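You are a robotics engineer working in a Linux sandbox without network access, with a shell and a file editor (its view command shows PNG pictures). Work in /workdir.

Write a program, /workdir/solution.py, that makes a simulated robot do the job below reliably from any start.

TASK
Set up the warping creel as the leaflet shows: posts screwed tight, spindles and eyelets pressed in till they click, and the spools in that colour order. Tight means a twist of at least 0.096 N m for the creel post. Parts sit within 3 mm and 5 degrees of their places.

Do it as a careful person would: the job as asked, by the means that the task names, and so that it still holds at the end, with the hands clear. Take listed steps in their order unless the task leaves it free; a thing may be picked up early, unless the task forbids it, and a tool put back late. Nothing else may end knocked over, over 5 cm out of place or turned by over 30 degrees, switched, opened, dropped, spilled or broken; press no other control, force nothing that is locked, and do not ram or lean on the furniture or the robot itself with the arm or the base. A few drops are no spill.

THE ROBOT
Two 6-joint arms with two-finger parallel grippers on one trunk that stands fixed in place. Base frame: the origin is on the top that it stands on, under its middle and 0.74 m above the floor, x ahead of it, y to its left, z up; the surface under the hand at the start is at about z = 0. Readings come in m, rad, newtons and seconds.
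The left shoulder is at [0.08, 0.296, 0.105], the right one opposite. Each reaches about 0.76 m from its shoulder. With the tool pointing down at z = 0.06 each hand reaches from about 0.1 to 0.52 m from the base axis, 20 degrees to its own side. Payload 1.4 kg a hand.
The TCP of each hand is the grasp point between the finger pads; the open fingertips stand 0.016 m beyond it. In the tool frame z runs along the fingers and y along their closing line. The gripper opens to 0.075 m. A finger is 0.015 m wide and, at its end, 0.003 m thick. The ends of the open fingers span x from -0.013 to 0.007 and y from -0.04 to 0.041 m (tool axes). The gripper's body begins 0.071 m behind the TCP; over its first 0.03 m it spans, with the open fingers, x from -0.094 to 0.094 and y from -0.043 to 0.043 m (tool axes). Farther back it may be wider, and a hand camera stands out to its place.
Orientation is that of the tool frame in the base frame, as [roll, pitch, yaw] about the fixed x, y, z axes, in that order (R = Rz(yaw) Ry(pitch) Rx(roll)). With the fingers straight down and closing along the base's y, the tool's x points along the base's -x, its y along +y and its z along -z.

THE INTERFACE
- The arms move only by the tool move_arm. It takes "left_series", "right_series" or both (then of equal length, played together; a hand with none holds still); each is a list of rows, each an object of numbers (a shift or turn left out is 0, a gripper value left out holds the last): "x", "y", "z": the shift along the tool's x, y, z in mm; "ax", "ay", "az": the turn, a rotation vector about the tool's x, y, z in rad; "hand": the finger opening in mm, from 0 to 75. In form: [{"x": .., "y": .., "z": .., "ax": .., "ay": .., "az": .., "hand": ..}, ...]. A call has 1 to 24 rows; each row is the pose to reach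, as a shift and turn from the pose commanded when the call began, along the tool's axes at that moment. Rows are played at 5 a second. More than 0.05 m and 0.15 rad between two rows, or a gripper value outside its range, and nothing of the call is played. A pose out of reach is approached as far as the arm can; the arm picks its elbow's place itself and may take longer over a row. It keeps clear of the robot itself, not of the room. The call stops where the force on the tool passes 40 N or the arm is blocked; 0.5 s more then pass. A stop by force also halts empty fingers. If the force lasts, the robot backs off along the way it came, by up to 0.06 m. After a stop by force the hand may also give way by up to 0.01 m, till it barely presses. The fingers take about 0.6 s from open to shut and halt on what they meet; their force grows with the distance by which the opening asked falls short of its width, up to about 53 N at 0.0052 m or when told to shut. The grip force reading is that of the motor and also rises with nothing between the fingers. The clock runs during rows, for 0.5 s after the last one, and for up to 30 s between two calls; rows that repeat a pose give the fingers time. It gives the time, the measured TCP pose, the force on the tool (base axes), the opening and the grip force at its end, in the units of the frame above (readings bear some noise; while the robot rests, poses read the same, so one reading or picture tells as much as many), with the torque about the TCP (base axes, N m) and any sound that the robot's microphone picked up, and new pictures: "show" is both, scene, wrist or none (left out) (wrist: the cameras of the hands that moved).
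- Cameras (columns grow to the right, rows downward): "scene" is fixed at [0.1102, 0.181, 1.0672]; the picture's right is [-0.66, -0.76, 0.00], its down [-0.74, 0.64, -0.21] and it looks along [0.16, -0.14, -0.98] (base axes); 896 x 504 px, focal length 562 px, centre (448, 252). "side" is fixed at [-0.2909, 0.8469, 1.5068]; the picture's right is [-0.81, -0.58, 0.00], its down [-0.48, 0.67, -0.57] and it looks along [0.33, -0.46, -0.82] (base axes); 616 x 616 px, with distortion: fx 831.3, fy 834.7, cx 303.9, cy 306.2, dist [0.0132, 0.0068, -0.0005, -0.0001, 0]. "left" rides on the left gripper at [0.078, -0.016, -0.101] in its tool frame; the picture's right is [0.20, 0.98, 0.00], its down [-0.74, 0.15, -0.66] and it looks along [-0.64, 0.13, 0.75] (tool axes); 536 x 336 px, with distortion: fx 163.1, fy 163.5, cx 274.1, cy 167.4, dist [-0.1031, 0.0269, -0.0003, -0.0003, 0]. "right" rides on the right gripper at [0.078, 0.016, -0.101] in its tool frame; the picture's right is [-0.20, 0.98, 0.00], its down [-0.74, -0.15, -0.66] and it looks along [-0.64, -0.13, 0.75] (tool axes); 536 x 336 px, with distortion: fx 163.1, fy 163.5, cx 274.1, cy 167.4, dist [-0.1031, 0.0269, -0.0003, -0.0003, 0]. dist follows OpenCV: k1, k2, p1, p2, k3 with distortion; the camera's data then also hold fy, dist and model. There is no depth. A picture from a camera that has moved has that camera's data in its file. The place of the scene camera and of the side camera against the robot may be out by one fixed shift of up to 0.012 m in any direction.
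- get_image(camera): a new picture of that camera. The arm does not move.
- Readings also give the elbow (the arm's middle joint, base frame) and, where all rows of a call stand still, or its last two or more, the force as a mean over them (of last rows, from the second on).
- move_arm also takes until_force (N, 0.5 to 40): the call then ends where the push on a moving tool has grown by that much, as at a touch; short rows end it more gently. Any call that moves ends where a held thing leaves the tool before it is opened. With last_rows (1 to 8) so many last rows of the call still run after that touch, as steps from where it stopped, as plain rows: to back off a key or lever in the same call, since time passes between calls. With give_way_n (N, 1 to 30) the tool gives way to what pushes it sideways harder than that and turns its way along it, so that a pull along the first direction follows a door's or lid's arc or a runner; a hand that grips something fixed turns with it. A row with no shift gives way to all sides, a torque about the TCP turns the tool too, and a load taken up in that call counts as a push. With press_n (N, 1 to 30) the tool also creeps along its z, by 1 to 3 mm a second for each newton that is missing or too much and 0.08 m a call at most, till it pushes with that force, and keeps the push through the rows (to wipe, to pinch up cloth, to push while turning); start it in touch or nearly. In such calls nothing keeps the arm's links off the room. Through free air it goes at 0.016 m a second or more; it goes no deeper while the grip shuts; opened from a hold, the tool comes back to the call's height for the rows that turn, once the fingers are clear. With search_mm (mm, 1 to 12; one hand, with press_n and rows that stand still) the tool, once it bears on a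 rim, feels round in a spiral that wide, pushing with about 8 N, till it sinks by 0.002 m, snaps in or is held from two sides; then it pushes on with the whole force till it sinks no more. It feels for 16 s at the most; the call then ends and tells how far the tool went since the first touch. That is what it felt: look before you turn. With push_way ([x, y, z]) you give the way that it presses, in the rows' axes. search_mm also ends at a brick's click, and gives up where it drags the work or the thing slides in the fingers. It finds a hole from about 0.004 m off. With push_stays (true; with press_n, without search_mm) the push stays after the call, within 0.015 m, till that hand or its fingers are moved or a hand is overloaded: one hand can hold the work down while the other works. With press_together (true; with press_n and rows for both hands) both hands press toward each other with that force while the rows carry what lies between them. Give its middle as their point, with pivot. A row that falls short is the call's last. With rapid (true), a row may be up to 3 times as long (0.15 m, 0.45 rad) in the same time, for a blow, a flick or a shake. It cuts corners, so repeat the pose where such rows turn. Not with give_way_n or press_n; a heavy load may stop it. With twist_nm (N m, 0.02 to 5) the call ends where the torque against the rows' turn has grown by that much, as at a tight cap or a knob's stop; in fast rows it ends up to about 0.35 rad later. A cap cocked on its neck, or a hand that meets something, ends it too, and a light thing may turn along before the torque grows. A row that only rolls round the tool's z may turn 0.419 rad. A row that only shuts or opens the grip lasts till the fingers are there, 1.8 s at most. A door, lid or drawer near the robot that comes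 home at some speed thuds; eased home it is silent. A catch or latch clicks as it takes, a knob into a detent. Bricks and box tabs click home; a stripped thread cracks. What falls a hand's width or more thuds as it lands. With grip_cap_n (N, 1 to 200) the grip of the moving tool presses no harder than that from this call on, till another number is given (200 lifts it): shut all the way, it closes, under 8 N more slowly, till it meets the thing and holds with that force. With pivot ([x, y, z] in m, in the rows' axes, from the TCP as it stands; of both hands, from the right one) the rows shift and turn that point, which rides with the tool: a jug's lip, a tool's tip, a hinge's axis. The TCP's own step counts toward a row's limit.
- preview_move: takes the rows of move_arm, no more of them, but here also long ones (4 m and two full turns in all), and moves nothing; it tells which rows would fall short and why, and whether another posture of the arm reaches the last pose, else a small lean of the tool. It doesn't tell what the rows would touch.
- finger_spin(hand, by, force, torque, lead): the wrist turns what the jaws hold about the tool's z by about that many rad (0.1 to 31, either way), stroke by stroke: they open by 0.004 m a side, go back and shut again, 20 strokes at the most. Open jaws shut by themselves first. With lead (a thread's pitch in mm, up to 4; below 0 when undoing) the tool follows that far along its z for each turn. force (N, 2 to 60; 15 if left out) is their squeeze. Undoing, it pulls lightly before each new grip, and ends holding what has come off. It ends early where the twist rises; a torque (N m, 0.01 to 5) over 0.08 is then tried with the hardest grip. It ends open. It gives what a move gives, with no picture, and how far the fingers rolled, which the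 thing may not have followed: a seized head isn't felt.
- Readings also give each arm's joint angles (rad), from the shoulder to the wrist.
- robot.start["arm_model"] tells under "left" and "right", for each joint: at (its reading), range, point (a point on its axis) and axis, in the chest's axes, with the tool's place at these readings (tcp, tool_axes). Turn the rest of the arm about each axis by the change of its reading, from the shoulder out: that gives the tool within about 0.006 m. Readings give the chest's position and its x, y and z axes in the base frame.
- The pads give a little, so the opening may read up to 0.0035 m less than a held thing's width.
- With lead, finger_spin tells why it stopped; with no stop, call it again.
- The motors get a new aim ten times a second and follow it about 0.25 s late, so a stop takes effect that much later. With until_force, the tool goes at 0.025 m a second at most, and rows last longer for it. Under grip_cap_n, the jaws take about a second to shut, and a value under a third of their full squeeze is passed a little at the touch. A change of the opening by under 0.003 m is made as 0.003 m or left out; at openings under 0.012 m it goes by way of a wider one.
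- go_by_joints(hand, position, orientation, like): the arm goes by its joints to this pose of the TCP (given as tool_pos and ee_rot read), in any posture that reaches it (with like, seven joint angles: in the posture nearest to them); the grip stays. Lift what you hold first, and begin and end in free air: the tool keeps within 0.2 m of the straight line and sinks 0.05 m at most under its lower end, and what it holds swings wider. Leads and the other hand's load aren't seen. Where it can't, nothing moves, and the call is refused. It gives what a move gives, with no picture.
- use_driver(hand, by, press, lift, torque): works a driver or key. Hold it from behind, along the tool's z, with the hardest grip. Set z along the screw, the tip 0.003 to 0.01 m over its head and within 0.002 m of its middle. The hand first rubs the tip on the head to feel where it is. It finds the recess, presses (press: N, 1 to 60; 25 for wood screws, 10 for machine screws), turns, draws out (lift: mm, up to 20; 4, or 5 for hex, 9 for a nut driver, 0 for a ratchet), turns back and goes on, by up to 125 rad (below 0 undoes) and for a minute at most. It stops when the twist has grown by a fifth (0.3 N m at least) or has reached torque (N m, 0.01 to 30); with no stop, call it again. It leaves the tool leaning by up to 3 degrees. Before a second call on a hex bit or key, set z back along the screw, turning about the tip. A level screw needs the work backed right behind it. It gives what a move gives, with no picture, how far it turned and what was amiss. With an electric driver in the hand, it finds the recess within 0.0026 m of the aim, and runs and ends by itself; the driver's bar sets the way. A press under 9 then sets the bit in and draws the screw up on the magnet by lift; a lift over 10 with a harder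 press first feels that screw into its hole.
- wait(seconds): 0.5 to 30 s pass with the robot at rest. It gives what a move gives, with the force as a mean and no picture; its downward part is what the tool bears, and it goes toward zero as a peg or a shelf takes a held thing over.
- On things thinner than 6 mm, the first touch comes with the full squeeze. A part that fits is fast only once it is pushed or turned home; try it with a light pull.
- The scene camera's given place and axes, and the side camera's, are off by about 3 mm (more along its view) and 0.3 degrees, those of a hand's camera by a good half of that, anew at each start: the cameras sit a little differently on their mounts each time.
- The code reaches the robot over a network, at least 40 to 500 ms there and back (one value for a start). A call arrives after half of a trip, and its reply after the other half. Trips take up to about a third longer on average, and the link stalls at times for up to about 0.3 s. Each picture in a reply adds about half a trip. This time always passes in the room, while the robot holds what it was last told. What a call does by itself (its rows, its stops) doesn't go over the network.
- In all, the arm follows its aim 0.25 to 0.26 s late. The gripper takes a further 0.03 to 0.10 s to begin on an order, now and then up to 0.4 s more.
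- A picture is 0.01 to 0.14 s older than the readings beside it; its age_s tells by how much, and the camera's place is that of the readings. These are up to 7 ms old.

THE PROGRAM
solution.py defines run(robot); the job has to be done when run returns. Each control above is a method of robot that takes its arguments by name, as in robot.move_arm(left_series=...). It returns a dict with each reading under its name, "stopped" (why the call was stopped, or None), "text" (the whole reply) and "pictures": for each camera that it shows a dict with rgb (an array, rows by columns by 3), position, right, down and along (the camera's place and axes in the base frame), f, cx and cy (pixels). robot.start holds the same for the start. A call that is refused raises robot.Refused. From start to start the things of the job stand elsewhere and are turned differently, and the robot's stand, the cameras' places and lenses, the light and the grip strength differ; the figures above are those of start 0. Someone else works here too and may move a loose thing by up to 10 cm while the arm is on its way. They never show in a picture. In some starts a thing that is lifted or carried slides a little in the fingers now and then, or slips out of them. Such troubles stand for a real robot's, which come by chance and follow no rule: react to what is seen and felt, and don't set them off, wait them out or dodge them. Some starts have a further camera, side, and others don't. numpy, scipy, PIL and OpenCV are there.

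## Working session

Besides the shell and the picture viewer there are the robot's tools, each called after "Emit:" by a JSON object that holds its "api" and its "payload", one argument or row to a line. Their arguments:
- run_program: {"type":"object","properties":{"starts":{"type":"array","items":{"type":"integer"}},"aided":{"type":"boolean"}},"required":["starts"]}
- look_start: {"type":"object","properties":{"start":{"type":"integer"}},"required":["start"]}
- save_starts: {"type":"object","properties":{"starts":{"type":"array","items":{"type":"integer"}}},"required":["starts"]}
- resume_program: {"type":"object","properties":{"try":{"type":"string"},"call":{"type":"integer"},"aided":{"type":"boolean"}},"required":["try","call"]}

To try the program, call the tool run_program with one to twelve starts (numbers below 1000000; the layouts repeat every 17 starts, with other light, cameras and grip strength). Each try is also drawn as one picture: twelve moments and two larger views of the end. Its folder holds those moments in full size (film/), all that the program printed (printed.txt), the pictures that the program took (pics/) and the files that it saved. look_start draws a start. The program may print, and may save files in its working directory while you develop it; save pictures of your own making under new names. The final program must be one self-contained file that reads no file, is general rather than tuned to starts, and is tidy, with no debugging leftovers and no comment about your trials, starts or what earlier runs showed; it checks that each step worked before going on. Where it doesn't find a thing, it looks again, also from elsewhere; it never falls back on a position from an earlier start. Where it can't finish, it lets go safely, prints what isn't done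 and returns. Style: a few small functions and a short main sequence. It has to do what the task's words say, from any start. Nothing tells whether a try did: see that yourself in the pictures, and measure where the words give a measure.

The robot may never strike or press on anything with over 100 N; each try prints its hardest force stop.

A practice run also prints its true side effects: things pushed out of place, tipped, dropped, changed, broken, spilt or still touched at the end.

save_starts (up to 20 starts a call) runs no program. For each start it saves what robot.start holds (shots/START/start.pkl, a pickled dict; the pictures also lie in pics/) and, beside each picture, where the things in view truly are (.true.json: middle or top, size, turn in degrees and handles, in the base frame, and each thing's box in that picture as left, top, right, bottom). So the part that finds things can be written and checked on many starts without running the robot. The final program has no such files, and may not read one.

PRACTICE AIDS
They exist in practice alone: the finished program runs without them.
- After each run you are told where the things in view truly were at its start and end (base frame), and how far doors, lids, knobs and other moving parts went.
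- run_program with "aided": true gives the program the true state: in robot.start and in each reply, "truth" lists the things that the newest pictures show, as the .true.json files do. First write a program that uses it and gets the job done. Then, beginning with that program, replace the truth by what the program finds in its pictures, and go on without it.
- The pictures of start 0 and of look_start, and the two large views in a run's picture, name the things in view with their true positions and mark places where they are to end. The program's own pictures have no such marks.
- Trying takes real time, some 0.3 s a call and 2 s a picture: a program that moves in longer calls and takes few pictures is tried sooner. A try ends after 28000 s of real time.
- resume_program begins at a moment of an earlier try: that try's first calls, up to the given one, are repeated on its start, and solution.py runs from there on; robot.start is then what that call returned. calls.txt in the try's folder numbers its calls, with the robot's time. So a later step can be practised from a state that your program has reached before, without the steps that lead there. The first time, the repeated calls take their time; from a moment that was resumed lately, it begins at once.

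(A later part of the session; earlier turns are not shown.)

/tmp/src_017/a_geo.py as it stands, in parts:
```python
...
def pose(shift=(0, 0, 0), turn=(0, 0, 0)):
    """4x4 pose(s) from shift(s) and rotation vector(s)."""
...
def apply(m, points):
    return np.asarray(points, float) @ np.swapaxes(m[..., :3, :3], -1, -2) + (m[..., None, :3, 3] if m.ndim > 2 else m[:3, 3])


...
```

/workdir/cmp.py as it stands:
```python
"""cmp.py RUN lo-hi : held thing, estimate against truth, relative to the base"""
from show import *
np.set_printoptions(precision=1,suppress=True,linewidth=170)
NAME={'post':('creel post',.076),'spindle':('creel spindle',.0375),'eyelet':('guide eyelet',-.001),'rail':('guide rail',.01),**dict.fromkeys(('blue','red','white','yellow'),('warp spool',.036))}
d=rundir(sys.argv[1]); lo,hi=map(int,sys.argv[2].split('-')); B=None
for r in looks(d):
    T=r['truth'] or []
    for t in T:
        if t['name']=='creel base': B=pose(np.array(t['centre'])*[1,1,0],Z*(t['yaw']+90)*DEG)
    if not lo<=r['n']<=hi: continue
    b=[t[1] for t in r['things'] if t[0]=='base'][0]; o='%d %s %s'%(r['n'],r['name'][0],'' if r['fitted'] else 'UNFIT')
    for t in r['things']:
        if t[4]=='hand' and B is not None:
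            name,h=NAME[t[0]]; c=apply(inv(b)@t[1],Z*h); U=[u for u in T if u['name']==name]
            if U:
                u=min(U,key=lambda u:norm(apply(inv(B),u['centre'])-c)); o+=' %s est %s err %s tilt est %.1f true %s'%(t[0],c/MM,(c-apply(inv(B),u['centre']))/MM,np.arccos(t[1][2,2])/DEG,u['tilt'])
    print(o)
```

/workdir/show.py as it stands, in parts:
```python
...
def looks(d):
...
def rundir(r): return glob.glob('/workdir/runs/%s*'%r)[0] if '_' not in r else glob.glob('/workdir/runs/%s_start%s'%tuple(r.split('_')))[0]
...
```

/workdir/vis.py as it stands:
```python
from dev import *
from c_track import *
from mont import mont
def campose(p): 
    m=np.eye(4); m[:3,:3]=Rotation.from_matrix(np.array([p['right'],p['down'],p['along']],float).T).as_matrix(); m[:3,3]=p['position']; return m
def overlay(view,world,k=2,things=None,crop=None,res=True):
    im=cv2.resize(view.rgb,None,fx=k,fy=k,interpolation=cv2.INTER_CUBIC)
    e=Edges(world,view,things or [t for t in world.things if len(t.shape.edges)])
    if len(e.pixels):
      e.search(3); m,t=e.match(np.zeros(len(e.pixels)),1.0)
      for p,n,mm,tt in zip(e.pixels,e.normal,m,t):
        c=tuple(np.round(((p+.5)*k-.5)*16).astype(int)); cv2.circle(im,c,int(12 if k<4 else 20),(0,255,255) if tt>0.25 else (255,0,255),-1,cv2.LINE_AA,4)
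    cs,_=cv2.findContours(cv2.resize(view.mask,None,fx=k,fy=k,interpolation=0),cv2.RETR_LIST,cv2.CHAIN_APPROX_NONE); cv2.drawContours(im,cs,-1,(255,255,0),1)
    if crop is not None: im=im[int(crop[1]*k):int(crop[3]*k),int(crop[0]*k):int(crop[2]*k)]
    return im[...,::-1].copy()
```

```bash
cd /workdir; export OMP_NUM_THREADS=1; sed -i "s/'post':('creel post',.076)/'post':('creel post',.078)/" cmp.py; python3 cmp.py 019_34 300-345 | grep est | cut -c1-150;  python3 cmp.py 019_40 600-1000 | grep est | cut -c1-150 | awk 'NR%2==1' | head -30; python3 - <<'E'
import sys,json; sys.path[:0]=['/workdir']
from show import *
np.set_printoptions(precision=1,suppress=True,linewidth=170)
for r in looks(rundir('019_34')):
    if 296<r['n']<325:
        B=[t[1] for t in r['things'] if t[0]=='base'][0]
        print(r['n'],r['name'],[(apply(inv(B)@t[1],Z*.078)*1000,t[1][:3,2]) for t in r['things'] if t[0]=='post' and t[4]!='base'],[(apply(inv(pose((.337,.05,0))),t['centre'])*1000,t['yaw'],t['tilt']) for t in r['truth'] if t['name']=='creel post' and t['centre'][1]<.15])
E
```

```text
307 l  post est [-127.6  -16.3   51.4] err [-6.8 -2.2  1.4] tilt est 99.5 true 104
311 l  post est [  -1.  -143.   131.5] err [-0.5  0.1 11.5] tilt est 1.6 true 5
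312 r  post est [   0.  -144.   131.1] err [ 0.5 -0.9 11.1] tilt est 1.2 true 5
320 l  post est [  -2.1 -141.7  129.7] err [ 0.4 -0.7 10.7] tilt est 0.6 true 4
321 r  post est [  -2.4 -141.8  130.3] err [ 0.1 -0.7 11.3] tilt est 0.5 true 4
329 l  post est [  -2.  -141.6  130.2] err [-0.5  0.5 11.2] tilt est 0.1 true 2
330 r  post est [  -2.  -142.   130.6] err [-0.5  0.1 11.6] tilt est 0.2 true 2
339 l  post est [  -1.1 -142.5  125.5] err [-0.5 -0.5 12.5] tilt est 0.7 true 0
340 r  post est [  -0.7 -143.4  126.4] err [-0.2 -1.4 13.4] tilt est 0.2 true 0
617 l  rail est [ 23.1 375.1  38.1] err [-0.5  1.5  0.1] tilt est 0.4 true 1
623 r  rail est [ -1.4  -0.4 211.1] err [-0.4  1.6  1.1] tilt est 0.7 true 0
631 r  rail est [ -0.6   1.1 204.3] err [0.4 1.1 0.3] tilt est 3.3 true 3
662 l  eyelet est [ -0.4 100.7 230.1] err [-0.2  0.7  2.1] tilt est 1.6 true 4
697 r  eyelet est [-120.2 -380.    59.7] err [ 4.4 -2.2 13.7] tilt est 179.2 true 0
716 l  eyelet est [-174.9 -453.5   30.7] err [ 2.  -0.6 -1.3] tilt est 88.9 true 90
723 r  eyelet est [  1.6  34.3 228.2] err [0.  0.3 1.2] tilt est 0.4 true 2
767 l  eyelet est [ -0.4 -35.1 237.3] err [-0.8 -0.1  2.3] tilt est 1.0 true 7
777 l  eyelet est [  0.5 -36.  228.6] err [-1.8 -0.9  0.6] tilt est 0.3 true 7
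822 l  eyelet est [-139.3 -206.7   46.7] err [ 2.3 -1.1  0.7] tilt est 83.5 true 91
938 l UNFIT eyelet est [ -1.5 -99.2 221.5] err [-1.7  1.8 -0.5] tilt est 1.2 true 5
947 l  eyelet est [ -0.8 -96.2 228.2] err [-0.1 -0.2  2.2] tilt est 0.3 true 5
952 l  eyelet est [ -0.  -99.1 228.6] err [-0.3 -1.1  1.6] tilt est 0.3 true 6
959 l  eyelet est [ -0.8 -97.3 227.3] err [-0.1 -0.3  1.3] tilt est 1.0 true 6
966 l  eyelet est [ -0.1 -99.1 225.9] err [-0.4 -0.1  0.9] tilt est 0.8 true 6
972 l  eyelet est [ -1.9 -99.9 229. ] err [-1.2 -0.9  2. ] tilt est 0.2 true 7
977 l  eyelet est [ -0.6 -98.8 227.3] err [-1.9 -1.8  1.3] tilt est 0.8 true 7
982 l  eyelet est [  0.7 -98.2 227.5] err [-1.6 -1.2  1.5] tilt est 0.2 true 7
299 left [(array([-128.1,  -14.6,   31.7]), array([-0.9, -0.4, -0.1]))] [(array([-118.,   -9.,   27.]), 101.0, 104)]
301 left [(array([-128.3,  -14.6,   30.4]), array([-0.9, -0.4, -0.1]))] [(array([-118.,   -9.,   27.]), 101.0, 104)]
303 left [(array([-128.2,  -14.7,   29.4]), array([-0.9, -0.4, -0.2]))] [(array([-118.,   -9.,   27.]), 101.0, 104)]
307 left [(array([-127.6,  -16.3,   51.4]), array([-0.9, -0.4, -0.2]))] [(array([-118.,  -11.,   50.]), 101.0, 104)]
311 left [(array([  -1. , -143. ,  131.5]), array([ 0., -0.,  1.]))] [(array([   0., -142.,  120.]), -104.0, 5)]
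312 right [(array([   0. , -144. ,  131.1]), array([ 0., -0.,  1.]))] [(array([   0., -142.,  120.]), -104.0, 5)]
320 left [(array([  -2.1, -141.7,  129.7]), array([ 0., -0.,  1.]))] [(array([  -2., -140.,  119.]), -104.0, 4)]
321 right [(array([  -2.4, -141.8,  130.3]), array([-0., -0.,  1.]))] [(array([  -2., -140.,  119.]), -104.0, 4)]
```

```bash
cd /workdir; ls; wc -l src/*.py
```

```text
__pycache__
aid.py
arm0.py
cam.py
cmp.py
d1.py
d10.py
d11.py
d12.py
d13.py
d2.py
d3.py
d4.py
d5.py
d6.py
d7.py
d8.py
d9.py
data
dev.py
devrun.py
dims.py
ds.py
e1.py
e2.py
e3.py
e4.py
e5.py
e6.py
e7.py
ed.py
gv.py
kin.py
last.sh
lc.sh
lg.sh
mont.py
mv.py
old_g_skill.txt
ov.py
pics
runs
shots
show.py
solution.py
src
start0
study.py
study2.py
study3.py
study4.py
study5.py
t1.py
t2.py
tr.py
v
vis.py
   97 src/a_geo.py
  219 src/b_shape.py
  209 src/c2_find.py
  322 src/c_track.py
  175 src/d_arm.py
  146 src/e_plan.py
  204 src/f_grasp.py
  234 src/g_look.py
  293 src/h_skill.py
   16 src/i_main.py
 1915 total
```

```bash
cd /workdir; cat src/a_geo.py src/b_shape.py
```

```text
import itertools
from collections import namedtuple
from functools import cached_property

import cv2
import numpy as np
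from scipy.sparse.csgraph import dijkstra
from scipy.spatial.transform import Rotation

# ---------------------------------------------------------------- geometry and kinematics

X, Y, Z = np.eye(3)
MM, DEG = 0.001, np.pi / 180
inv, norm = np.linalg.inv, np.linalg.norm


def unit(v):
    return v / np.maximum(norm(v, axis=-1, keepdims=True), 1e-12)


def pose(shift=(0, 0, 0), turn=(0, 0, 0)):
    """4x4 pose(s) from shift(s) and rotation vector(s)."""
    shift, turn = np.broadcast_arrays(np.asarray(shift, float), np.asarray(turn, float))
    out = np.zeros(shift.shape[:-1] + (4, 4))
    out[..., :3, :3] = Rotation.from_rotvec(turn.reshape(-1, 3).copy()).as_matrix().reshape(out[..., :3, :3].shape)
    out[..., :3, 3], out[..., 3, 3] = shift, 1
    return out


def frame(origin, x, z):
    """Pose with this z axis and its x axis as near to x as can be."""
    z = unit(np.asarray(z, float))
    y = unit(np.cross(z, x))
    return np.vstack([np.column_stack([np.cross(y, z), y, z, origin]), [0, 0, 0, 1]])


def twist(m):
    """Shift and rotation vector of a pose."""
    return np.r_[m[:3, 3], Rotation.from_matrix(m[:3, :3]).as_rotvec()]


def apply(m, points):
    return np.asarray(points, float) @ np.swapaxes(m[..., :3, :3], -1, -2) + (m[..., None, :3, 3] if m.ndim > 2 else m[:3, 3])


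def about_z(angles):
    return pose((0, 0, 0), Z * np.asarray(angles)[..., None])


def heading(angle):
    return np.stack([np.cos(angle), np.sin(angle), np.zeros_like(angle)], -1)


SHOULDER = {'left': np.array([0.06, 0.3, 0.105]), 'right': np.array([0.06, -0.3, 0.105])}
AXES = np.array([Z, Y, Y, Y, -Z, X])
LINKS = np.array([[0, 0, 0], [0.02, 0, 0], [0, 0, 0.264], [0.245, 0, 0.06], [0.074, 0, 0], [0, 0, 0]])
TOOL = frame([0.1663, 0, -0.044], -Z, X)
LOW = np.array([-2.5, -1.536, -1.536, -1.536, -1.536, -2.059])
HIGH = np.array([2.5, 2.059, 1.45, 1.536, 1.536, 2.059])


def link_frames(q, side):
    """Frames of the six links and of the tool at joint angles q (..., 6)."""
    q = np.asarray(q, float)
    m, out = pose(SHOULDER[side]), []
    for i in range(6):
        m = m @ pose(LINKS[i], q[..., i, None] * AXES[i])
        out.append(m)
    return out + [m @ TOOL]


def forward(q, side):
    return link_frames(q, side)[-1]


def inverse(m, side):
    """Joint angles (elbow up) for tool pose(s) m; NaN where out of reach."""
    x, z = m[..., :3, 0], m[..., :3, 2]
    wrist = m[..., :3, 3] + TOOL[2, 3] * x - TOOL[0, 3] * z - SHOULDER[side]
    yaw = np.arctan2(wrist[..., 1], wrist[..., 0])
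    c, s = np.cos(yaw), np.sin(yaw)
    pitch = np.arctan2(-z[..., 2], z[..., 0] * c + z[..., 1] * s)
    out = np.hypot(wrist[..., 0], wrist[..., 1]) - LINKS[1, 0] - LINKS[4, 0] * np.cos(pitch)
    up = wrist[..., 2] + LINKS[4, 0] * np.sin(pitch)
    a, b, d = norm(LINKS[2]), norm(LINKS[3]), np.hypot(out, up)
    with np.errstate(invalid='ignore'):
        shoulder = np.arctan2(out, up) - np.arccos((a * a + d * d - b * b) / (2 * a * d))
        elbow = np.arccos((d * d - a * a - b * b) / (2 * a * b)) - np.arctan2(LINKS[3, 0], LINKS[3, 2])
    top = np.stack([np.sin(pitch) * c, np.sin(pitch) * s, np.cos(pitch)], -1)
    return np.stack([yaw, shoulder, elbow, (pitch - shoulder - elbow + np.pi) % (2 * np.pi) - np.pi,
                     np.arcsin(np.clip(z[..., 0] * s - z[..., 1] * c, -1, 1)),
                     np.arctan2(-(np.cross(top, x) * z).sum(-1), -(top * x).sum(-1))], -1)


def joint_room(q):
    """Angle left to the nearest joint limit; negative if beyond it or out of reach."""
    return np.nan_to_num(np.minimum(q - LOW, HIGH - q).min(-1), nan=-1)
from a_geo import *

# ---------------------------------------------------------------- shapes of the things

PALETTE = {'table': (70, 95, 75), 'cherry': (172, 98, 55), 'birch': (178, 152, 108), 'china': (215, 205, 195),
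           'label': (205, 192, 165), 'hole': (40, 25, 15), 'blue': (35, 68, 140), 'white': (195, 180, 145),
           'red': (160, 35, 25), 'yellow': (205, 150, 20), 'unknown': (0, 0, 0)}
COLOUR = {name: i for i, name in enumerate(PALETTE)}
ROW = (0.099, 0.033, -0.033, -0.099)
POST_ROW = (0.142, -0.142)
BASE_TOP, POST_HEIGHT, RAIL_HEIGHT, TRAY_FLOOR = 0.034, 0.152, 0.02, 0.008


class Shape:
    """Solid boxes and rods (about the z axis), with the edges that show in a picture."""

    def __init__(self, colour, spacing=4 * MM):
        self.colour, self.spacing, self.seen = COLOUR[colour], spacing, colour != 'unknown'
        self.boxes, self.rods, self.edges = [], [], np.zeros((0, 13))

    def edge(self, points, tangent, face_a, face_b, mark=-1):
        rows = np.hstack(np.broadcast_arrays(points, tangent, face_a, face_b))
        self.edges = np.vstack([self.edges, np.c_[rows, np.full(len(rows), mark)]])

    def line(self, a, b, face_a, face_b, mark=-1):
        n = max(2, int(norm(b - a) / self.spacing))
        self.edge(a + (b - a) * ((np.arange(n) + 0.5) / n)[:, None], unit(b - a), face_a, face_b, mark)

    def outline(self, lo, hi, z, mark=-1, side=0):
        corners = np.array([[lo[0], lo[1], z], [hi[0], lo[1], z], [hi[0], hi[1], z], [lo[0], hi[1], z]])
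        for a, b in zip(corners, np.roll(corners, -1, 0)):
            outward = np.cross(unit(b - a), Z)
            self.line(a, b, outward if side else Z, side * Z if side else Z, mark)
        return corners

    def box(self, lo, hi, solid=True, seen=True):
        if solid:
            self.boxes.append(np.array([lo, hi], float))
        if seen:
            self.outline(lo, hi, hi[2], side=1)
            for corner in self.outline(lo, hi, lo[2], side=-1):
                sign = np.sign(corner - np.add(lo, hi) / 2)
                self.line(corner, corner + Z * (hi[2] - lo[2]), X * sign, Y * sign)
        return self

    def circle(self, centre, radius, side=0, mark=-1):
        n = int(np.clip(4 * np.pi * radius / self.spacing, 12, 28))
        out = np.array([heading(a) for a in np.arange(n) * 2 * np.pi / n])
        self.edge(centre + radius * out, np.cross(Z, out), out if side else Z, side * Z if side else Z, mark)

    def rod(self, z0, z1, radius, bevel=0.0):
        self.rods.append(np.array([z0, z1, radius, bevel]))
        self.circle(z0 * Z, radius - bevel, side=-1)
        self.circle(z1 * Z, radius - bevel, side=1)
        return self

    def holes(self, places, z, radius):
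        for x, y in places:
            self.circle(np.array([x, y, z - 0.3 * MM]), radius, mark=COLOUR['hole'])
        return self

    def flanks(self, eye):
        """Edge points where the rods turn away from an eye at this place."""
        rows = [self.edges[:0]]
        for z0, z1, radius, bevel in self.rods:
            n = max(2, int((z1 - z0) / self.spacing))
            heights = np.interp((np.arange(n) + 0.5) / n, [0, 1], [z0 + bevel, z1 - bevel])
            swing = np.arccos(min(1, radius / max(np.hypot(eye[0], eye[1]), 1e-9)))
            for sign in (1, -1):
                out = heading(np.arctan2(eye[1], eye[0]) + sign * swing)
                rows.append(np.c_[radius * out + heights[:, None] * Z,
                                  np.tile(np.r_[Z, unit(eye * [1, 1, 0]), out, -1], (n, 1))])
        return np.vstack(rows)

    def edges_from(self, eye):
        """Edge points that face an eye at this place: point, tangent, two face normals and mark."""
        rows = np.vstack([self.edges, self.flanks(eye)])
        sight = unit(eye - rows[:, :3])
        return rows[np.maximum((sight * rows[:, 6:9]).sum(1), (sight * rows[:, 9:12]).sum(1)) > 0.12]

    @cached_property
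    def sketch(self):
        """A few points of the outline as seen from along x; each tangent is as long as the piece that it stands for."""
        rows = np.vstack([self.edges, self.flanks(9 * X)])
        if self.rods:
            rows = rows[self.distance(rows[:, :3] + MM * (rows[:, 6:9] + rows[:, 9:12])) > 0]
            rows[:, 3:6] *= np.where(rows[:, 5:6] == 0, np.hypot(rows[:, :1], rows[:, 1:2]).clip(0, 0.02) * 0.3 / self.spacing, 1)
        every = len(rows) // 70 + 1
        rows[:, 3:6] *= every * self.spacing
        return rows[::every]

    @cached_property
    def core(self):
        """A few points well inside the rods."""
        return np.array([Z * (z0 + share * (z1 - z0)) + 0.55 * radius * heading(8 * share + i)
                         for i, (z0, z1, radius, _) in enumerate(self.rods) for share in (0.2, 0.5, 0.8)])

    def distance(self, p):
        """Signed distance of points from the solid."""
        best = np.full(p.shape[:-1], 9.0)
        for lo, hi in self.boxes:
            d = np.maximum(lo - p, p - hi)
            best = np.minimum(best, norm(np.maximum(d, 0), axis=-1) + np.minimum(d.max(-1), 0))
        for z0, z1, radius, _ in self.rods:
            a, b = np.hypot(p[..., 0], p[..., 1]) - radius, np.maximum(z0 - p[..., 2], p[..., 2] - z1)
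            best = np.minimum(best, np.hypot(np.maximum(a, 0), np.maximum(b, 0)) + np.minimum(np.maximum(a, b), 0))
        return best

    def entry(self, eye, rays, skin=0.0):
        """How far rays from an eye run till they enter the solid less its skin; inf if they miss."""
        best = np.full(len(rays), np.inf)
        rays = np.where(np.abs(rays) < 1e-9, 1e-9, rays)
        for lo, hi in self.boxes:
            a, b = (lo + skin - eye) / rays, (hi - skin - eye) / rays
            near, far = np.minimum(a, b).max(1), np.maximum(a, b).min(1)
            best = np.where((near < far) & (near > 0), np.minimum(best, near), best)
        for z0, z1, radius, bevel in self.rods:
            flat = rays[:, 0] ** 2 + rays[:, 1] ** 2
            middle = -(rays[:, :2] @ eye[:2]) / flat
            square = middle ** 2 - (eye[:2] @ eye[:2] - (radius - skin - bevel * (skin > 0)) ** 2) / flat
            half = np.sqrt(np.maximum(square, 0))
            a, b = (z0 + skin - eye[2]) / rays[:, 2], (z1 - skin - eye[2]) / rays[:, 2]
            near, far = np.maximum(middle - half, np.minimum(a, b)), np.minimum(middle + half, np.maximum(a, b))
            best = np.where((near < far) & (near > 0), np.minimum(best, near), best)
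        return best

    @cached_property
    def balls(self):
        """Balls (x, y, z, radius) that roughly fill the solid."""
        balls = [(*point, 0) for point in self.edges[::2, :3]]
        for z0, z1, radius, _ in self.rods:
            if z1 - z0 > 2 * radius:
                balls += [(0, 0, z, radius) for z in np.linspace(z0 + radius, z1 - radius, int((z1 - z0) / radius))]
        return np.array(balls)

    @cached_property
    def bounds(self):
        return np.array([f(np.vstack(self.boxes + [[[-r, -r, a], [r, r, b]] for a, b, r, _ in self.rods]), 0)
                         for f in (np.min, np.max)])


def tray_shape(half_length, block, holes, hole_radius):
    shape, (a, b), rim, top = Shape('birch', 6 * MM), (half_length, 0.11), 0.005, 0.012
    shape.box((-a, -b, 0), (a, b, top), solid=False).box((-a, -b, 0), (a, b, TRAY_FLOOR), seen=False)
    for lo, hi in (((-a, -b), (rim - a, b)), ((a - rim, -b), (a, b)), ((-a, -b), (a, rim - b)), ((-a, b - rim), (a, b))):
        shape.box((*lo, 0), (*hi, top), seen=False)
    return shape.box(*block).holes(holes, block[1][2], hole_radius)


def base_shape():
    shape = Shape('cherry', 5 * MM).box((-0.06, -0.16, 0), (0.06, 0.16, BASE_TOP))
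    return shape.holes([(0, y) for y in ROW], BASE_TOP, 0.004).holes([(0, y) for y in POST_ROW], BASE_TOP, 0.0034)


def label_shape():
    shape, lo, hi = Shape('label', 5 * MM), (-0.0548, -0.04, BASE_TOP), (-0.0366, 0.04, BASE_TOP + 0.0008)
    shape.box(lo, hi, seen=False).outline(lo, hi, hi[2])
    return shape


def leaflet_shape():
    shape = Shape('label', 12 * MM)
    shape.box((0, -0.21, 0), (0.002, 0.21, 0.297), seen=False)
    for left, right, low, high in ((0.21, -0.21, 0, 0.297), (0.1008, -0.1008, 0.138, 0.2666), (-0.1046, -0.196, 0.046, 0.08)):
        corners = np.array([(0, left, low), (0, right, low), (0, right, high), (0, left, high)])
        for a, b in zip(corners, np.roll(corners, -1, 0)):
            shape.line(a, b, -X, -X)
    return shape


POST_PLACES = ((0.045, 0), (0.045, -0.07))
SPINDLE_PLACES = tuple((x, y) for x in (-0.115, -0.045) for y in (0, -0.07))
EYELET_PLACES = tuple((-0.105, y) for y in (-0.069, -0.023, 0.023, 0.069))
SHAPES = {
    'base': base_shape(),
    'label': label_shape(),
    'spindle board': tray_shape(0.165, ((-0.14, -0.092, TRAY_FLOOR), (0.07, 0.022, 0.028)), SPINDLE_PLACES, 0.0043),
    'spool board': tray_shape(0.14, ((-0.125, -0.09, TRAY_FLOOR), (-0.085, 0.09, 0.026)), EYELET_PLACES, 0.0065),
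    'rail': Shape('cherry').box((-0.156, -0.015, 0), (0.156, 0.015, RAIL_HEIGHT))
                           .holes([(x, 0) for x in ROW], RAIL_HEIGHT, 0.0059),
    'post': Shape('cherry').rod(-0.01, 0, 0.003).rod(0, POST_HEIGHT, 0.0099).rod(POST_HEIGHT, 0.162, 0.0045),
    'spindle': Shape('birch', 3 * MM).rod(-0.016, 0, 0.004).rod(0, 0.005, 0.014).rod(0.005, 0.091, 0.006),
    'eyelet': Shape('china', 2 * MM).rod(-0.014, 0, 0.006).rod(0, 0.012, 0.0095),
    'leaflet': leaflet_shape(),
    'wall': Shape('unknown').box((0.15, -1, 0), (0.5, 1, 1), seen=False),
    'unseen': Shape('unknown').box((0.2, -1, 0), (1, 1, 0.2), seen=False).box((0.48, -1, 0), (1, 1, 0.3), seen=False)
                              .box((0.58, -1, 0), (1, 1, 1), seen=False),
    'mast': Shape('unknown').rod(0, 0.045, 0.075).rod(0, 1, 0.045),
    'foot': Shape('unknown').box((-0.055, -0.115, 0), (0.055, 0.115, 0.037), seen=False).rod(0, 0.165, 0.057),
    **{colour: Shape(colour).rod(0, 0.072, 0.023, 0.002).holes([(0, 0)], 0.072, 0.007)
       for colour in ('blue', 'white', 'red', 'yellow')},
}


def finger_balls():
    """Balls (x, y, z, radius) that fill one finger, y counted from its pad."""
    balls, z = [], 0.0135
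    while z > -0.066:
        radius = np.interp(z, [-0.06, 0.015], [0.0115, 0.0017])
        lo = np.interp(z, [-0.066, -0.05, -0.035, 0.015], [-0.096, -0.07, -0.052, -0.009]) + radius
        hi = 0.006 - radius
        balls += [(x, radius + 0.055 * (0.015 - z), z, radius) for x in np.linspace(lo, hi, 2 + int((hi - lo) / (1.6 * radius + MM)))]
        z -= 1.3 * radius + MM
    return np.array(balls)


FINGER = finger_balls()
PALM = np.array([(x, y, -0.083, 0.012) for x in np.linspace(-0.086, -0.004, 5) for y in np.linspace(-0.038, 0.038, 5)]
                + [(x, y, -0.072, 0.011) for x in (-0.008, -0.04, -0.07) for y in np.linspace(-0.03, 0.03, 4)]
                + [(-0.044, 0, z, 0.032) for z in (-0.11, -0.135, -0.16)] + [(-0.08, 0, -0.11, 0.022)]
                + [(x, 0, -0.123 + 0.13 * x, 0.013) for x in np.linspace(-0.005, 0.065, 5)])
LINK_BALLS = {1: np.array([(0, 0, z, 0.045) for z in np.linspace(0.08, 0.264, 4)]),
              2: np.array([(0.245 * t, 0, 0.06, 0.04) for t in np.linspace(0, 1, 6)]),
              3: np.array([(0.035, 0, 0.03, 0.045), (0.074, 0, 0.06, 0.04), (0.074, 0, 0, 0.036)])}


def hand_balls(side, opening):
    finger = FINGER + [0, opening / 2, 0, 0]
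    return np.vstack([finger, finger * [1, -1, 1, 1], PALM, [0.086, -0.017 if side == 'left' else 0.017, -0.11, 0.018]])
```

```bash
cd /workdir; cat src/c_track.py
```

```text
from b_shape import *

# ---------------------------------------------------------------- the model of the work place


def spread(*values):
    """Standard deviations of a pose: three in mm, three in degrees."""
    return np.array(values) * np.repeat([MM, DEG], 3)


class Node:
    """A pose, given against a parent, whose uncertainty the world keeps; a thing if it has a kind."""

    def __init__(self, world, local=None, sigma=(0,) * 6, parent=None, kind=None):
        self.world, self.parent, self.kind, self.shape = world, parent, kind, SHAPES.get(kind)
        self.known, self.local, self.trust, self.tries = local is not None, np.eye(4) if local is None else local, 0, 0
        self.slots = world.enrol(self, sigma)

    @property
    def pose(self):
        return self.local if self.parent is None else self.parent.pose @ self.local

    def shift(self, step):
        self.local = self.local @ pose(step[:3], step[3:])

    def sensitivity(self):
        """Twist of the node, in its own axes, for each of its unknowns."""
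        return np.eye(6)

    def lineage(self):
        return [self] + (self.parent.lineage() if self.parent else [])

    def place(self, where, sigma, parent=None, axes=None):
        """Start anew at this pose in the world, now riding on parent; sigma holds about the frame axes."""
        self.parent, self.local = parent, where if parent is None else inv(parent.pose) @ where
        self.known, self.trust = True, 0
        self.world.forget(self, 0, np.zeros(6))
        self.world.doubt(self, sigma, where if axes is None else axes)


class World:
    """All nodes, with one covariance of their errors: a Kalman filter that is fed with edges from pictures."""

    def __init__(self):
        self.nodes, self.cov = [], np.zeros((0, 0))

    @property
    def things(self):
        return [node for node in self.nodes if node.shape and node.known]

    @property
    def seen(self):
        return [thing for thing in self.things if thing.shape.seen]

    def enrol(self, node, sigma):
        start, n = len(self.cov), len(sigma)
        self.nodes.append(node)
        self.cov = np.pad(self.cov, (0, n))
        self.cov[start:, start:] = np.diag(np.square(sigma))
        return np.arange(start, start + n)

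    def forget(self, node, keep, sigma):
        """Scale what is known of a node's error by keep and add fresh doubt."""
        self.cov[node.slots] *= keep
        self.cov[:, node.slots] *= keep
        self.cov[node.slots, node.slots] += np.square(sigma)

    def doubt(self, node, sigma, axes):
        """Add doubt about a node's pose that holds along and about the axes of a frame."""
        m = inv(node.pose) @ axes
        turn = m[:3, :3]
        root = np.block([[turn, np.cross(m[:3, 3], turn.T).T], [np.zeros((3, 3)), turn]]) * sigma
        self.cov[np.ix_(node.slots, node.slots)] += root @ root.T

    def jacobian(self, node, points, directions):
        """How far points fixed to a node move along the directions, for each unknown."""
        rows = np.zeros((len(points), len(self.cov)))
        for link in node.lineage() if node else []:
            m = link.pose
            moment = np.cross(points - m[:3, 3], directions)
            rows[:, link.slots] = np.hstack([directions @ m[:3, :3], moment @ m[:3, :3]]) @ link.sensitivity()
        return rows

    def shift(self, step):
        for node in self.nodes:
            node.shift(step[node.slots])

    def cast(self, eye, rays, skin=0.0):
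        """Distance and colour of the first thing that each ray meets."""
        with np.errstate(divide='ignore'):
            depth = np.where(rays[:, 2] < 0, -(eye[2] + skin) / rays[:, 2], np.inf)
        colour = np.where(depth < 0.9, COLOUR['table'], COLOUR['unknown'])
        for thing in self.seen:
            m = thing.pose
            entry = thing.shape.entry((eye - m[:3, 3]) @ m[:3, :3], rays @ m[:3, :3], skin)
            colour, depth = np.where(entry < depth, thing.shape.colour, colour), np.minimum(entry, depth)
        return depth, colour

    def state(self):
        return self.cov.copy(), [(node, dict(vars(node))) for node in self.nodes]

    def restore(self, state):
        self.cov = state[0].copy()
        for node, values in state[1]:
            vars(node).update(values)

    def descend(self, view, things, moved, widths):
        """From a first step on, move all nodes till the edges of the things lie on those in the view."""
        after = self.cov
        self.shift(moved)
        for width in widths:
            edges = Edges(self, view.follow(), things).search(int(2.5 * width + 1))
            for _ in range(4):
                points = edges.points()
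                miss, trust = edges.match(edges.offsets(points), width)
                rows, weight = edges.jacobian(points), trust * edges.share / max(0.6 * width, 0.5) ** 2
                information = rows.T @ (rows * weight[:, None])
                after = np.linalg.solve(np.eye(len(moved)) + self.cov @ information, self.cov)
                step = after @ (rows.T @ (weight * miss) + information @ moved) - moved
                self.shift(step)
                view.follow()
                moved = moved + step
        self.cov = (after + after.T) / 2
        return Edges(self, view, things).tally()

    def first_steps(self, view, things):
        """A few steps, drawn from the present doubt, that bring most edges near those in the view."""
        edges, (values, vectors) = Edges(self, view, things), np.linalg.eigh(self.cov)
        draws = np.random.default_rng(0).normal(size=(2500, len(values))) @ (1.4 * vectors * np.sqrt(np.maximum(values, 0))).T
        offsets = draws @ edges.jacobian(edges.points()).T
        doubt = np.sqrt(np.square(offsets).mean()) if offsets.size else 0
        if doubt < 2.5:
            return []
        edges.search(int(min(3 * doubt, 45)), 8)
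        merit = np.array([edges.match(row, 0.3 * doubt)[1] @ edges.share for row in offsets])
        steps = []
        for _ in range(4):
            steps.append(draws[merit.argmax()])
            merit[np.square(offsets - offsets[merit.argmax()]).mean(1) < (0.4 * doubt) ** 2] = 0
        return steps

    def fit(self, view, things):
        """Bring the model into line with a view, if it can be; gives for each thing its outline expected and shown."""
        before, steps, tries = self.state(), self.first_steps(view, things), []
        for step in [np.zeros(len(self.cov))] + steps:
            tries.append((self.descend(view, things, step, (6, 3, 1.5, 0.7) if steps else (3, 1.5, 0.7)), self.state()))
            self.restore(before)
        tally, after = max(tries, key=lambda one: one[0].sum(0) @ [-0.2, 1])
        view.fitted = tally.sum(0) @ [-0.3, 1] > 3
        self.restore(after if view.fitted else before)
        view.follow()
        return dict(zip(things, tally))


class View:
    """One picture, taken by the camera at a node."""

    def __init__(self, picture, camera, mask=None):
        self.rgb, self.camera = picture['rgb'], camera
        self.log = np.log(self.rgb.astype(np.float32) + 12)
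        self.focal = np.array([picture['f'], picture.get('fy', picture['f'])])
        self.centre = np.array([picture['cx'], picture['cy']]) - 0.5
        self.dist = np.array(picture.get('dist', np.zeros(5)), float)
        self.mask = np.zeros(self.rgb.shape[:2], np.uint8) if mask is None else mask
        self.pose = camera.pose

    def follow(self):
        if self.camera:
            self.pose = self.camera.pose
        return self

    @cached_property
    def cast(self):
        """The colour of the light, judged by the green table."""
        green = self.log[..., 1] > np.maximum(self.log[..., 0], self.log[..., 2]) + 0.03
        green = cv2.erode((green & (self.mask == 0)).astype(np.uint8), np.ones((9, 9))) > 0
        return np.median(self.log[green], 0) - LEVELS[COLOUR['table']] if green.sum() > 200 else np.zeros(3, np.float32)

    def balanced(self):
        return cv2.GaussianBlur(self.log, (0, 0), 0.8) - self.cast

    def table(self):
        """The pixels that show bare table."""
        like = norm(chroma(self.balanced()) - TINTS[COLOUR['table']], axis=2) < 0.1
        return cv2.erode((like & (self.mask == 0)).astype(np.uint8), np.ones((3, 3)))

    def hide(self, balls):
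        """Mask what these balls cover."""
        size = balls[:, 3] / norm(balls[:, :3] - self.pose[:3, 3], axis=1) * self.focal[0] * 1.05 + 2.5
        for pixel, radius in zip(self.project(balls[:, :3]), size):
            if np.abs(pixel).max() < 2000:
                cv2.circle(self.mask, tuple(np.rint(pixel).astype(int)), int(radius + 0.5), 1, -1)

    def project(self, points):
        local = (points - self.pose[:3, 3]) @ self.pose[:3, :3]
        depth = np.maximum(local[..., 2], 0.25 * norm(local, axis=-1) + 1e-9)
        x, y = local[..., 0] / depth, local[..., 1] / depth
        k1, k2, p1, p2, k3 = self.dist
        r = x * x + y * y
        gain = 1 + r * (k1 + r * (k2 + r * k3))
        pixels = np.stack([x * gain + 2 * p1 * x * y + p2 * (r + 2 * x * x),
                           y * gain + p1 * (r + 2 * y * y) + 2 * p2 * x * y], -1) * self.focal + self.centre
        return np.where((local[..., 2] < depth)[..., None], -1e4, pixels)

    def rays(self, pixels):
        flat = ((pixels - self.centre) / self.focal).reshape(-1, 2)
        if flat.size:
            flat = cv2.undistortPointsIter(flat[:, None], np.eye(3), self.dist, None, None, (cv2.TERM_CRITERIA_COUNT, 25, 0))[:, 0]
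        return unit(np.c_[flat, np.ones(len(flat))]) @ self.pose[:3, :3].T

    def sample(self, image, pixels, mode=cv2.INTER_LINEAR):
        out = np.zeros(pixels.shape[:-1] + image.shape[2:], image.dtype)
        if out.size:
            maps = pixels.astype(np.float32).reshape(len(pixels), -1, 2)
            out.flat = cv2.remap(image, maps[..., 0], maps[..., 1], mode, borderMode=cv2.BORDER_REPLICATE)
        return out

    def shows(self, pixels, border=3):
        size = np.array(self.rgb.shape[1::-1])
        inside = ((pixels >= border) & (pixels < size - border)).all(-1)
        column, row = np.moveaxis(np.clip(np.rint(pixels), 0, size - 1).astype(int), -1, 0)
        return inside & (self.mask[row, column] == 0)


def chroma(log):
    """The part of a log colour that shade doesn't change."""
    return log - log.mean(-1, keepdims=True)


LEVELS = np.log(np.array(list(PALETTE.values()), np.float32) + 12)
TINTS = chroma(LEVELS)


class Edges:
    """The edge points of some things that a view should show, and the edges that it does show near them."""

    def __init__(self, world, view, things):
        self.world, self.view, self.things = world, view, things
        eye, rows, owner = view.pose[:3, 3], [], []
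        for i, thing in enumerate(things):
            m = thing.pose
            local = thing.shape.edges_from(apply(inv(m), eye))
            rows.append(np.c_[local[:, :3], apply(m, local[:, :3]), local[:, 3:6] @ m[:3, :3].T, local[:, 12]])
            owner += [i] * len(local)
        rows, owner = np.vstack(rows), np.array(owner, int)
        pixels = view.project(rows[:, 3:6])
        along = view.project(rows[:, 3:6] + MM * rows[:, 6:9]) - pixels
        keep = view.shows(pixels) & (norm(along, axis=1) > 0.08) & (norm(along, axis=1) < 9)
        sight = rows[keep, 3:6] - eye
        keep[keep] = world.cast(eye, unit(sight), 0.4 * MM)[0] > norm(sight, axis=1) - 0.2 * MM
        self.local, self.owner, self.pixels = rows[keep, :3], owner[keep], pixels[keep]
        self.normal = unit(along[keep]) @ [[0, 1], [-1, 0]]
        self.mark = rows[keep, 9].astype(int)
        self.outward = np.sign(((view.project(rows[keep, 3:6] + MM * np.cross(rows[keep, 6:9], Z)) - self.pixels)
                                * self.normal).sum(1))
        spacing = np.array([thing.shape.spacing for thing in things])[self.owner]
        self.length = norm(along[keep], axis=1) * spacing / MM
        self.share = np.clip(self.length / 6, 0.15, 1)

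    def points(self):
        out = np.zeros_like(self.local)
        for i, thing in enumerate(self.things):
            out[self.owner == i] = apply(thing.pose, self.local[self.owner == i])
        return out

    def offsets(self, points):
        """How far across its edge each point now lies from where the search began, in pixels."""
        return ((self.view.project(points) - self.pixels) * self.normal).sum(1)

    def jacobian(self, points):
        slope = np.stack([self.offsets(points + 1e-5 * axis) for axis in (X, Y, Z)], 1)
        slope = (slope - self.offsets(points)[:, None]) / 1e-5
        rows = -self.world.jacobian(self.view.camera, points, slope)
        for i, thing in enumerate(self.things):
            mine = self.owner == i
            rows[mine] += self.world.jacobian(thing, points[mine], slope[mine])
        return rows

    def search(self, reach, count=5):
        """Keep the best few edges within reach of each point, rated by strength and by the colours on their sides."""
        view, steps = self.view, np.arange(-reach - 2.5, reach + 2.6, 0.5)
        line = self.pixels[:, None] + steps[:, None] * self.normal[:, None]
        along = (self.normal @ [[0, 1], [-1, 0]])[:, None]
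        profile = sum(view.sample(view.log, line + k * along) for k in (-0.8, 0, 0.8)) / 3
        value = np.exp(profile)
        strength = norm((value[:, 6:-4] - value[:, 4:-6]), axis=2)
        change = (profile[:, 8:-2] + profile[:, 10:] - profile[:, 2:-8] - profile[:, :-10]) / 2
        contrast = norm(profile[:, 7:-3] - profile[:, 3:-7], axis=2)
        rating = contrast ** 2 / (contrast ** 2 + 0.13 ** 2) * self.colour_match(change) * view.shows(line[:, 5:-5], 1)
        before, peak, after = strength[:, :-2], strength[:, 1:-1], strength[:, 2:]
        rating = np.where((peak > before) & (peak >= after), rating[:, 1:-1], 0)
        place = steps[6:-6] + 0.25 * (after - before) / np.maximum(2 * peak - before - after, 1e-6)
        best = np.argsort(-rating, 1)[:, :count]
        self.found, self.rating = np.take_along_axis(place, best, 1), np.take_along_axis(rating, best, 1)
        return self

    def colour_match(self, change):
        eye = self.view.pose[:3, 3]
        sides = [self.world.cast(eye, self.view.rays(self.pixels + k * self.normal))[1] for k in (-1.2, 1.2)]
        for side, sign in zip(sides, (-1, 1)):
            inner = (self.mark >= 0) & (self.outward == -sign)
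            side[inner] = self.mark[inner]
        wanted = TINTS[sides[1]] - TINTS[sides[0]]
        miss = norm(chroma(change) - wanted[:, None], axis=2) / (0.13 + 0.45 * norm(wanted, axis=1))[:, None]
        match = np.exp(-0.5 * miss ** 2)
        match[(sides[0] == COLOUR['unknown']) | (sides[1] == COLOUR['unknown'])] = 0.6
        hole = self.mark == COLOUR['hole']
        match[hole] = np.clip(change[hole].mean(2) * self.outward[hole, None] / 0.3, 0, 1)
        self.share = self.share * np.where((sides[0] == sides[1]) & ~hole, 0.5, 1)
        return match

    def match(self, offsets, width):
        """For each point the miss to its likeliest edge, and how far that edge is to be trusted."""
        miss = self.found - offsets[:, None]
        trust = self.rating / (1 + (miss / np.reshape(width, (-1, 1))) ** 2) ** 2
        best = trust.argmax(1)[:, None]
        return np.take_along_axis(miss, best, 1)[:, 0], np.take_along_axis(trust, best, 1)[:, 0]

    def tally(self):
        """For each thing the length of outline that the view should show, and how much of it it does show."""
        trust = self.search(3).match(np.zeros(len(self.pixels)), 1.0)[1]
        return np.stack([np.bincount(self.owner, self.share * part, len(self.things)) for part in (1, trust)], 1)
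```

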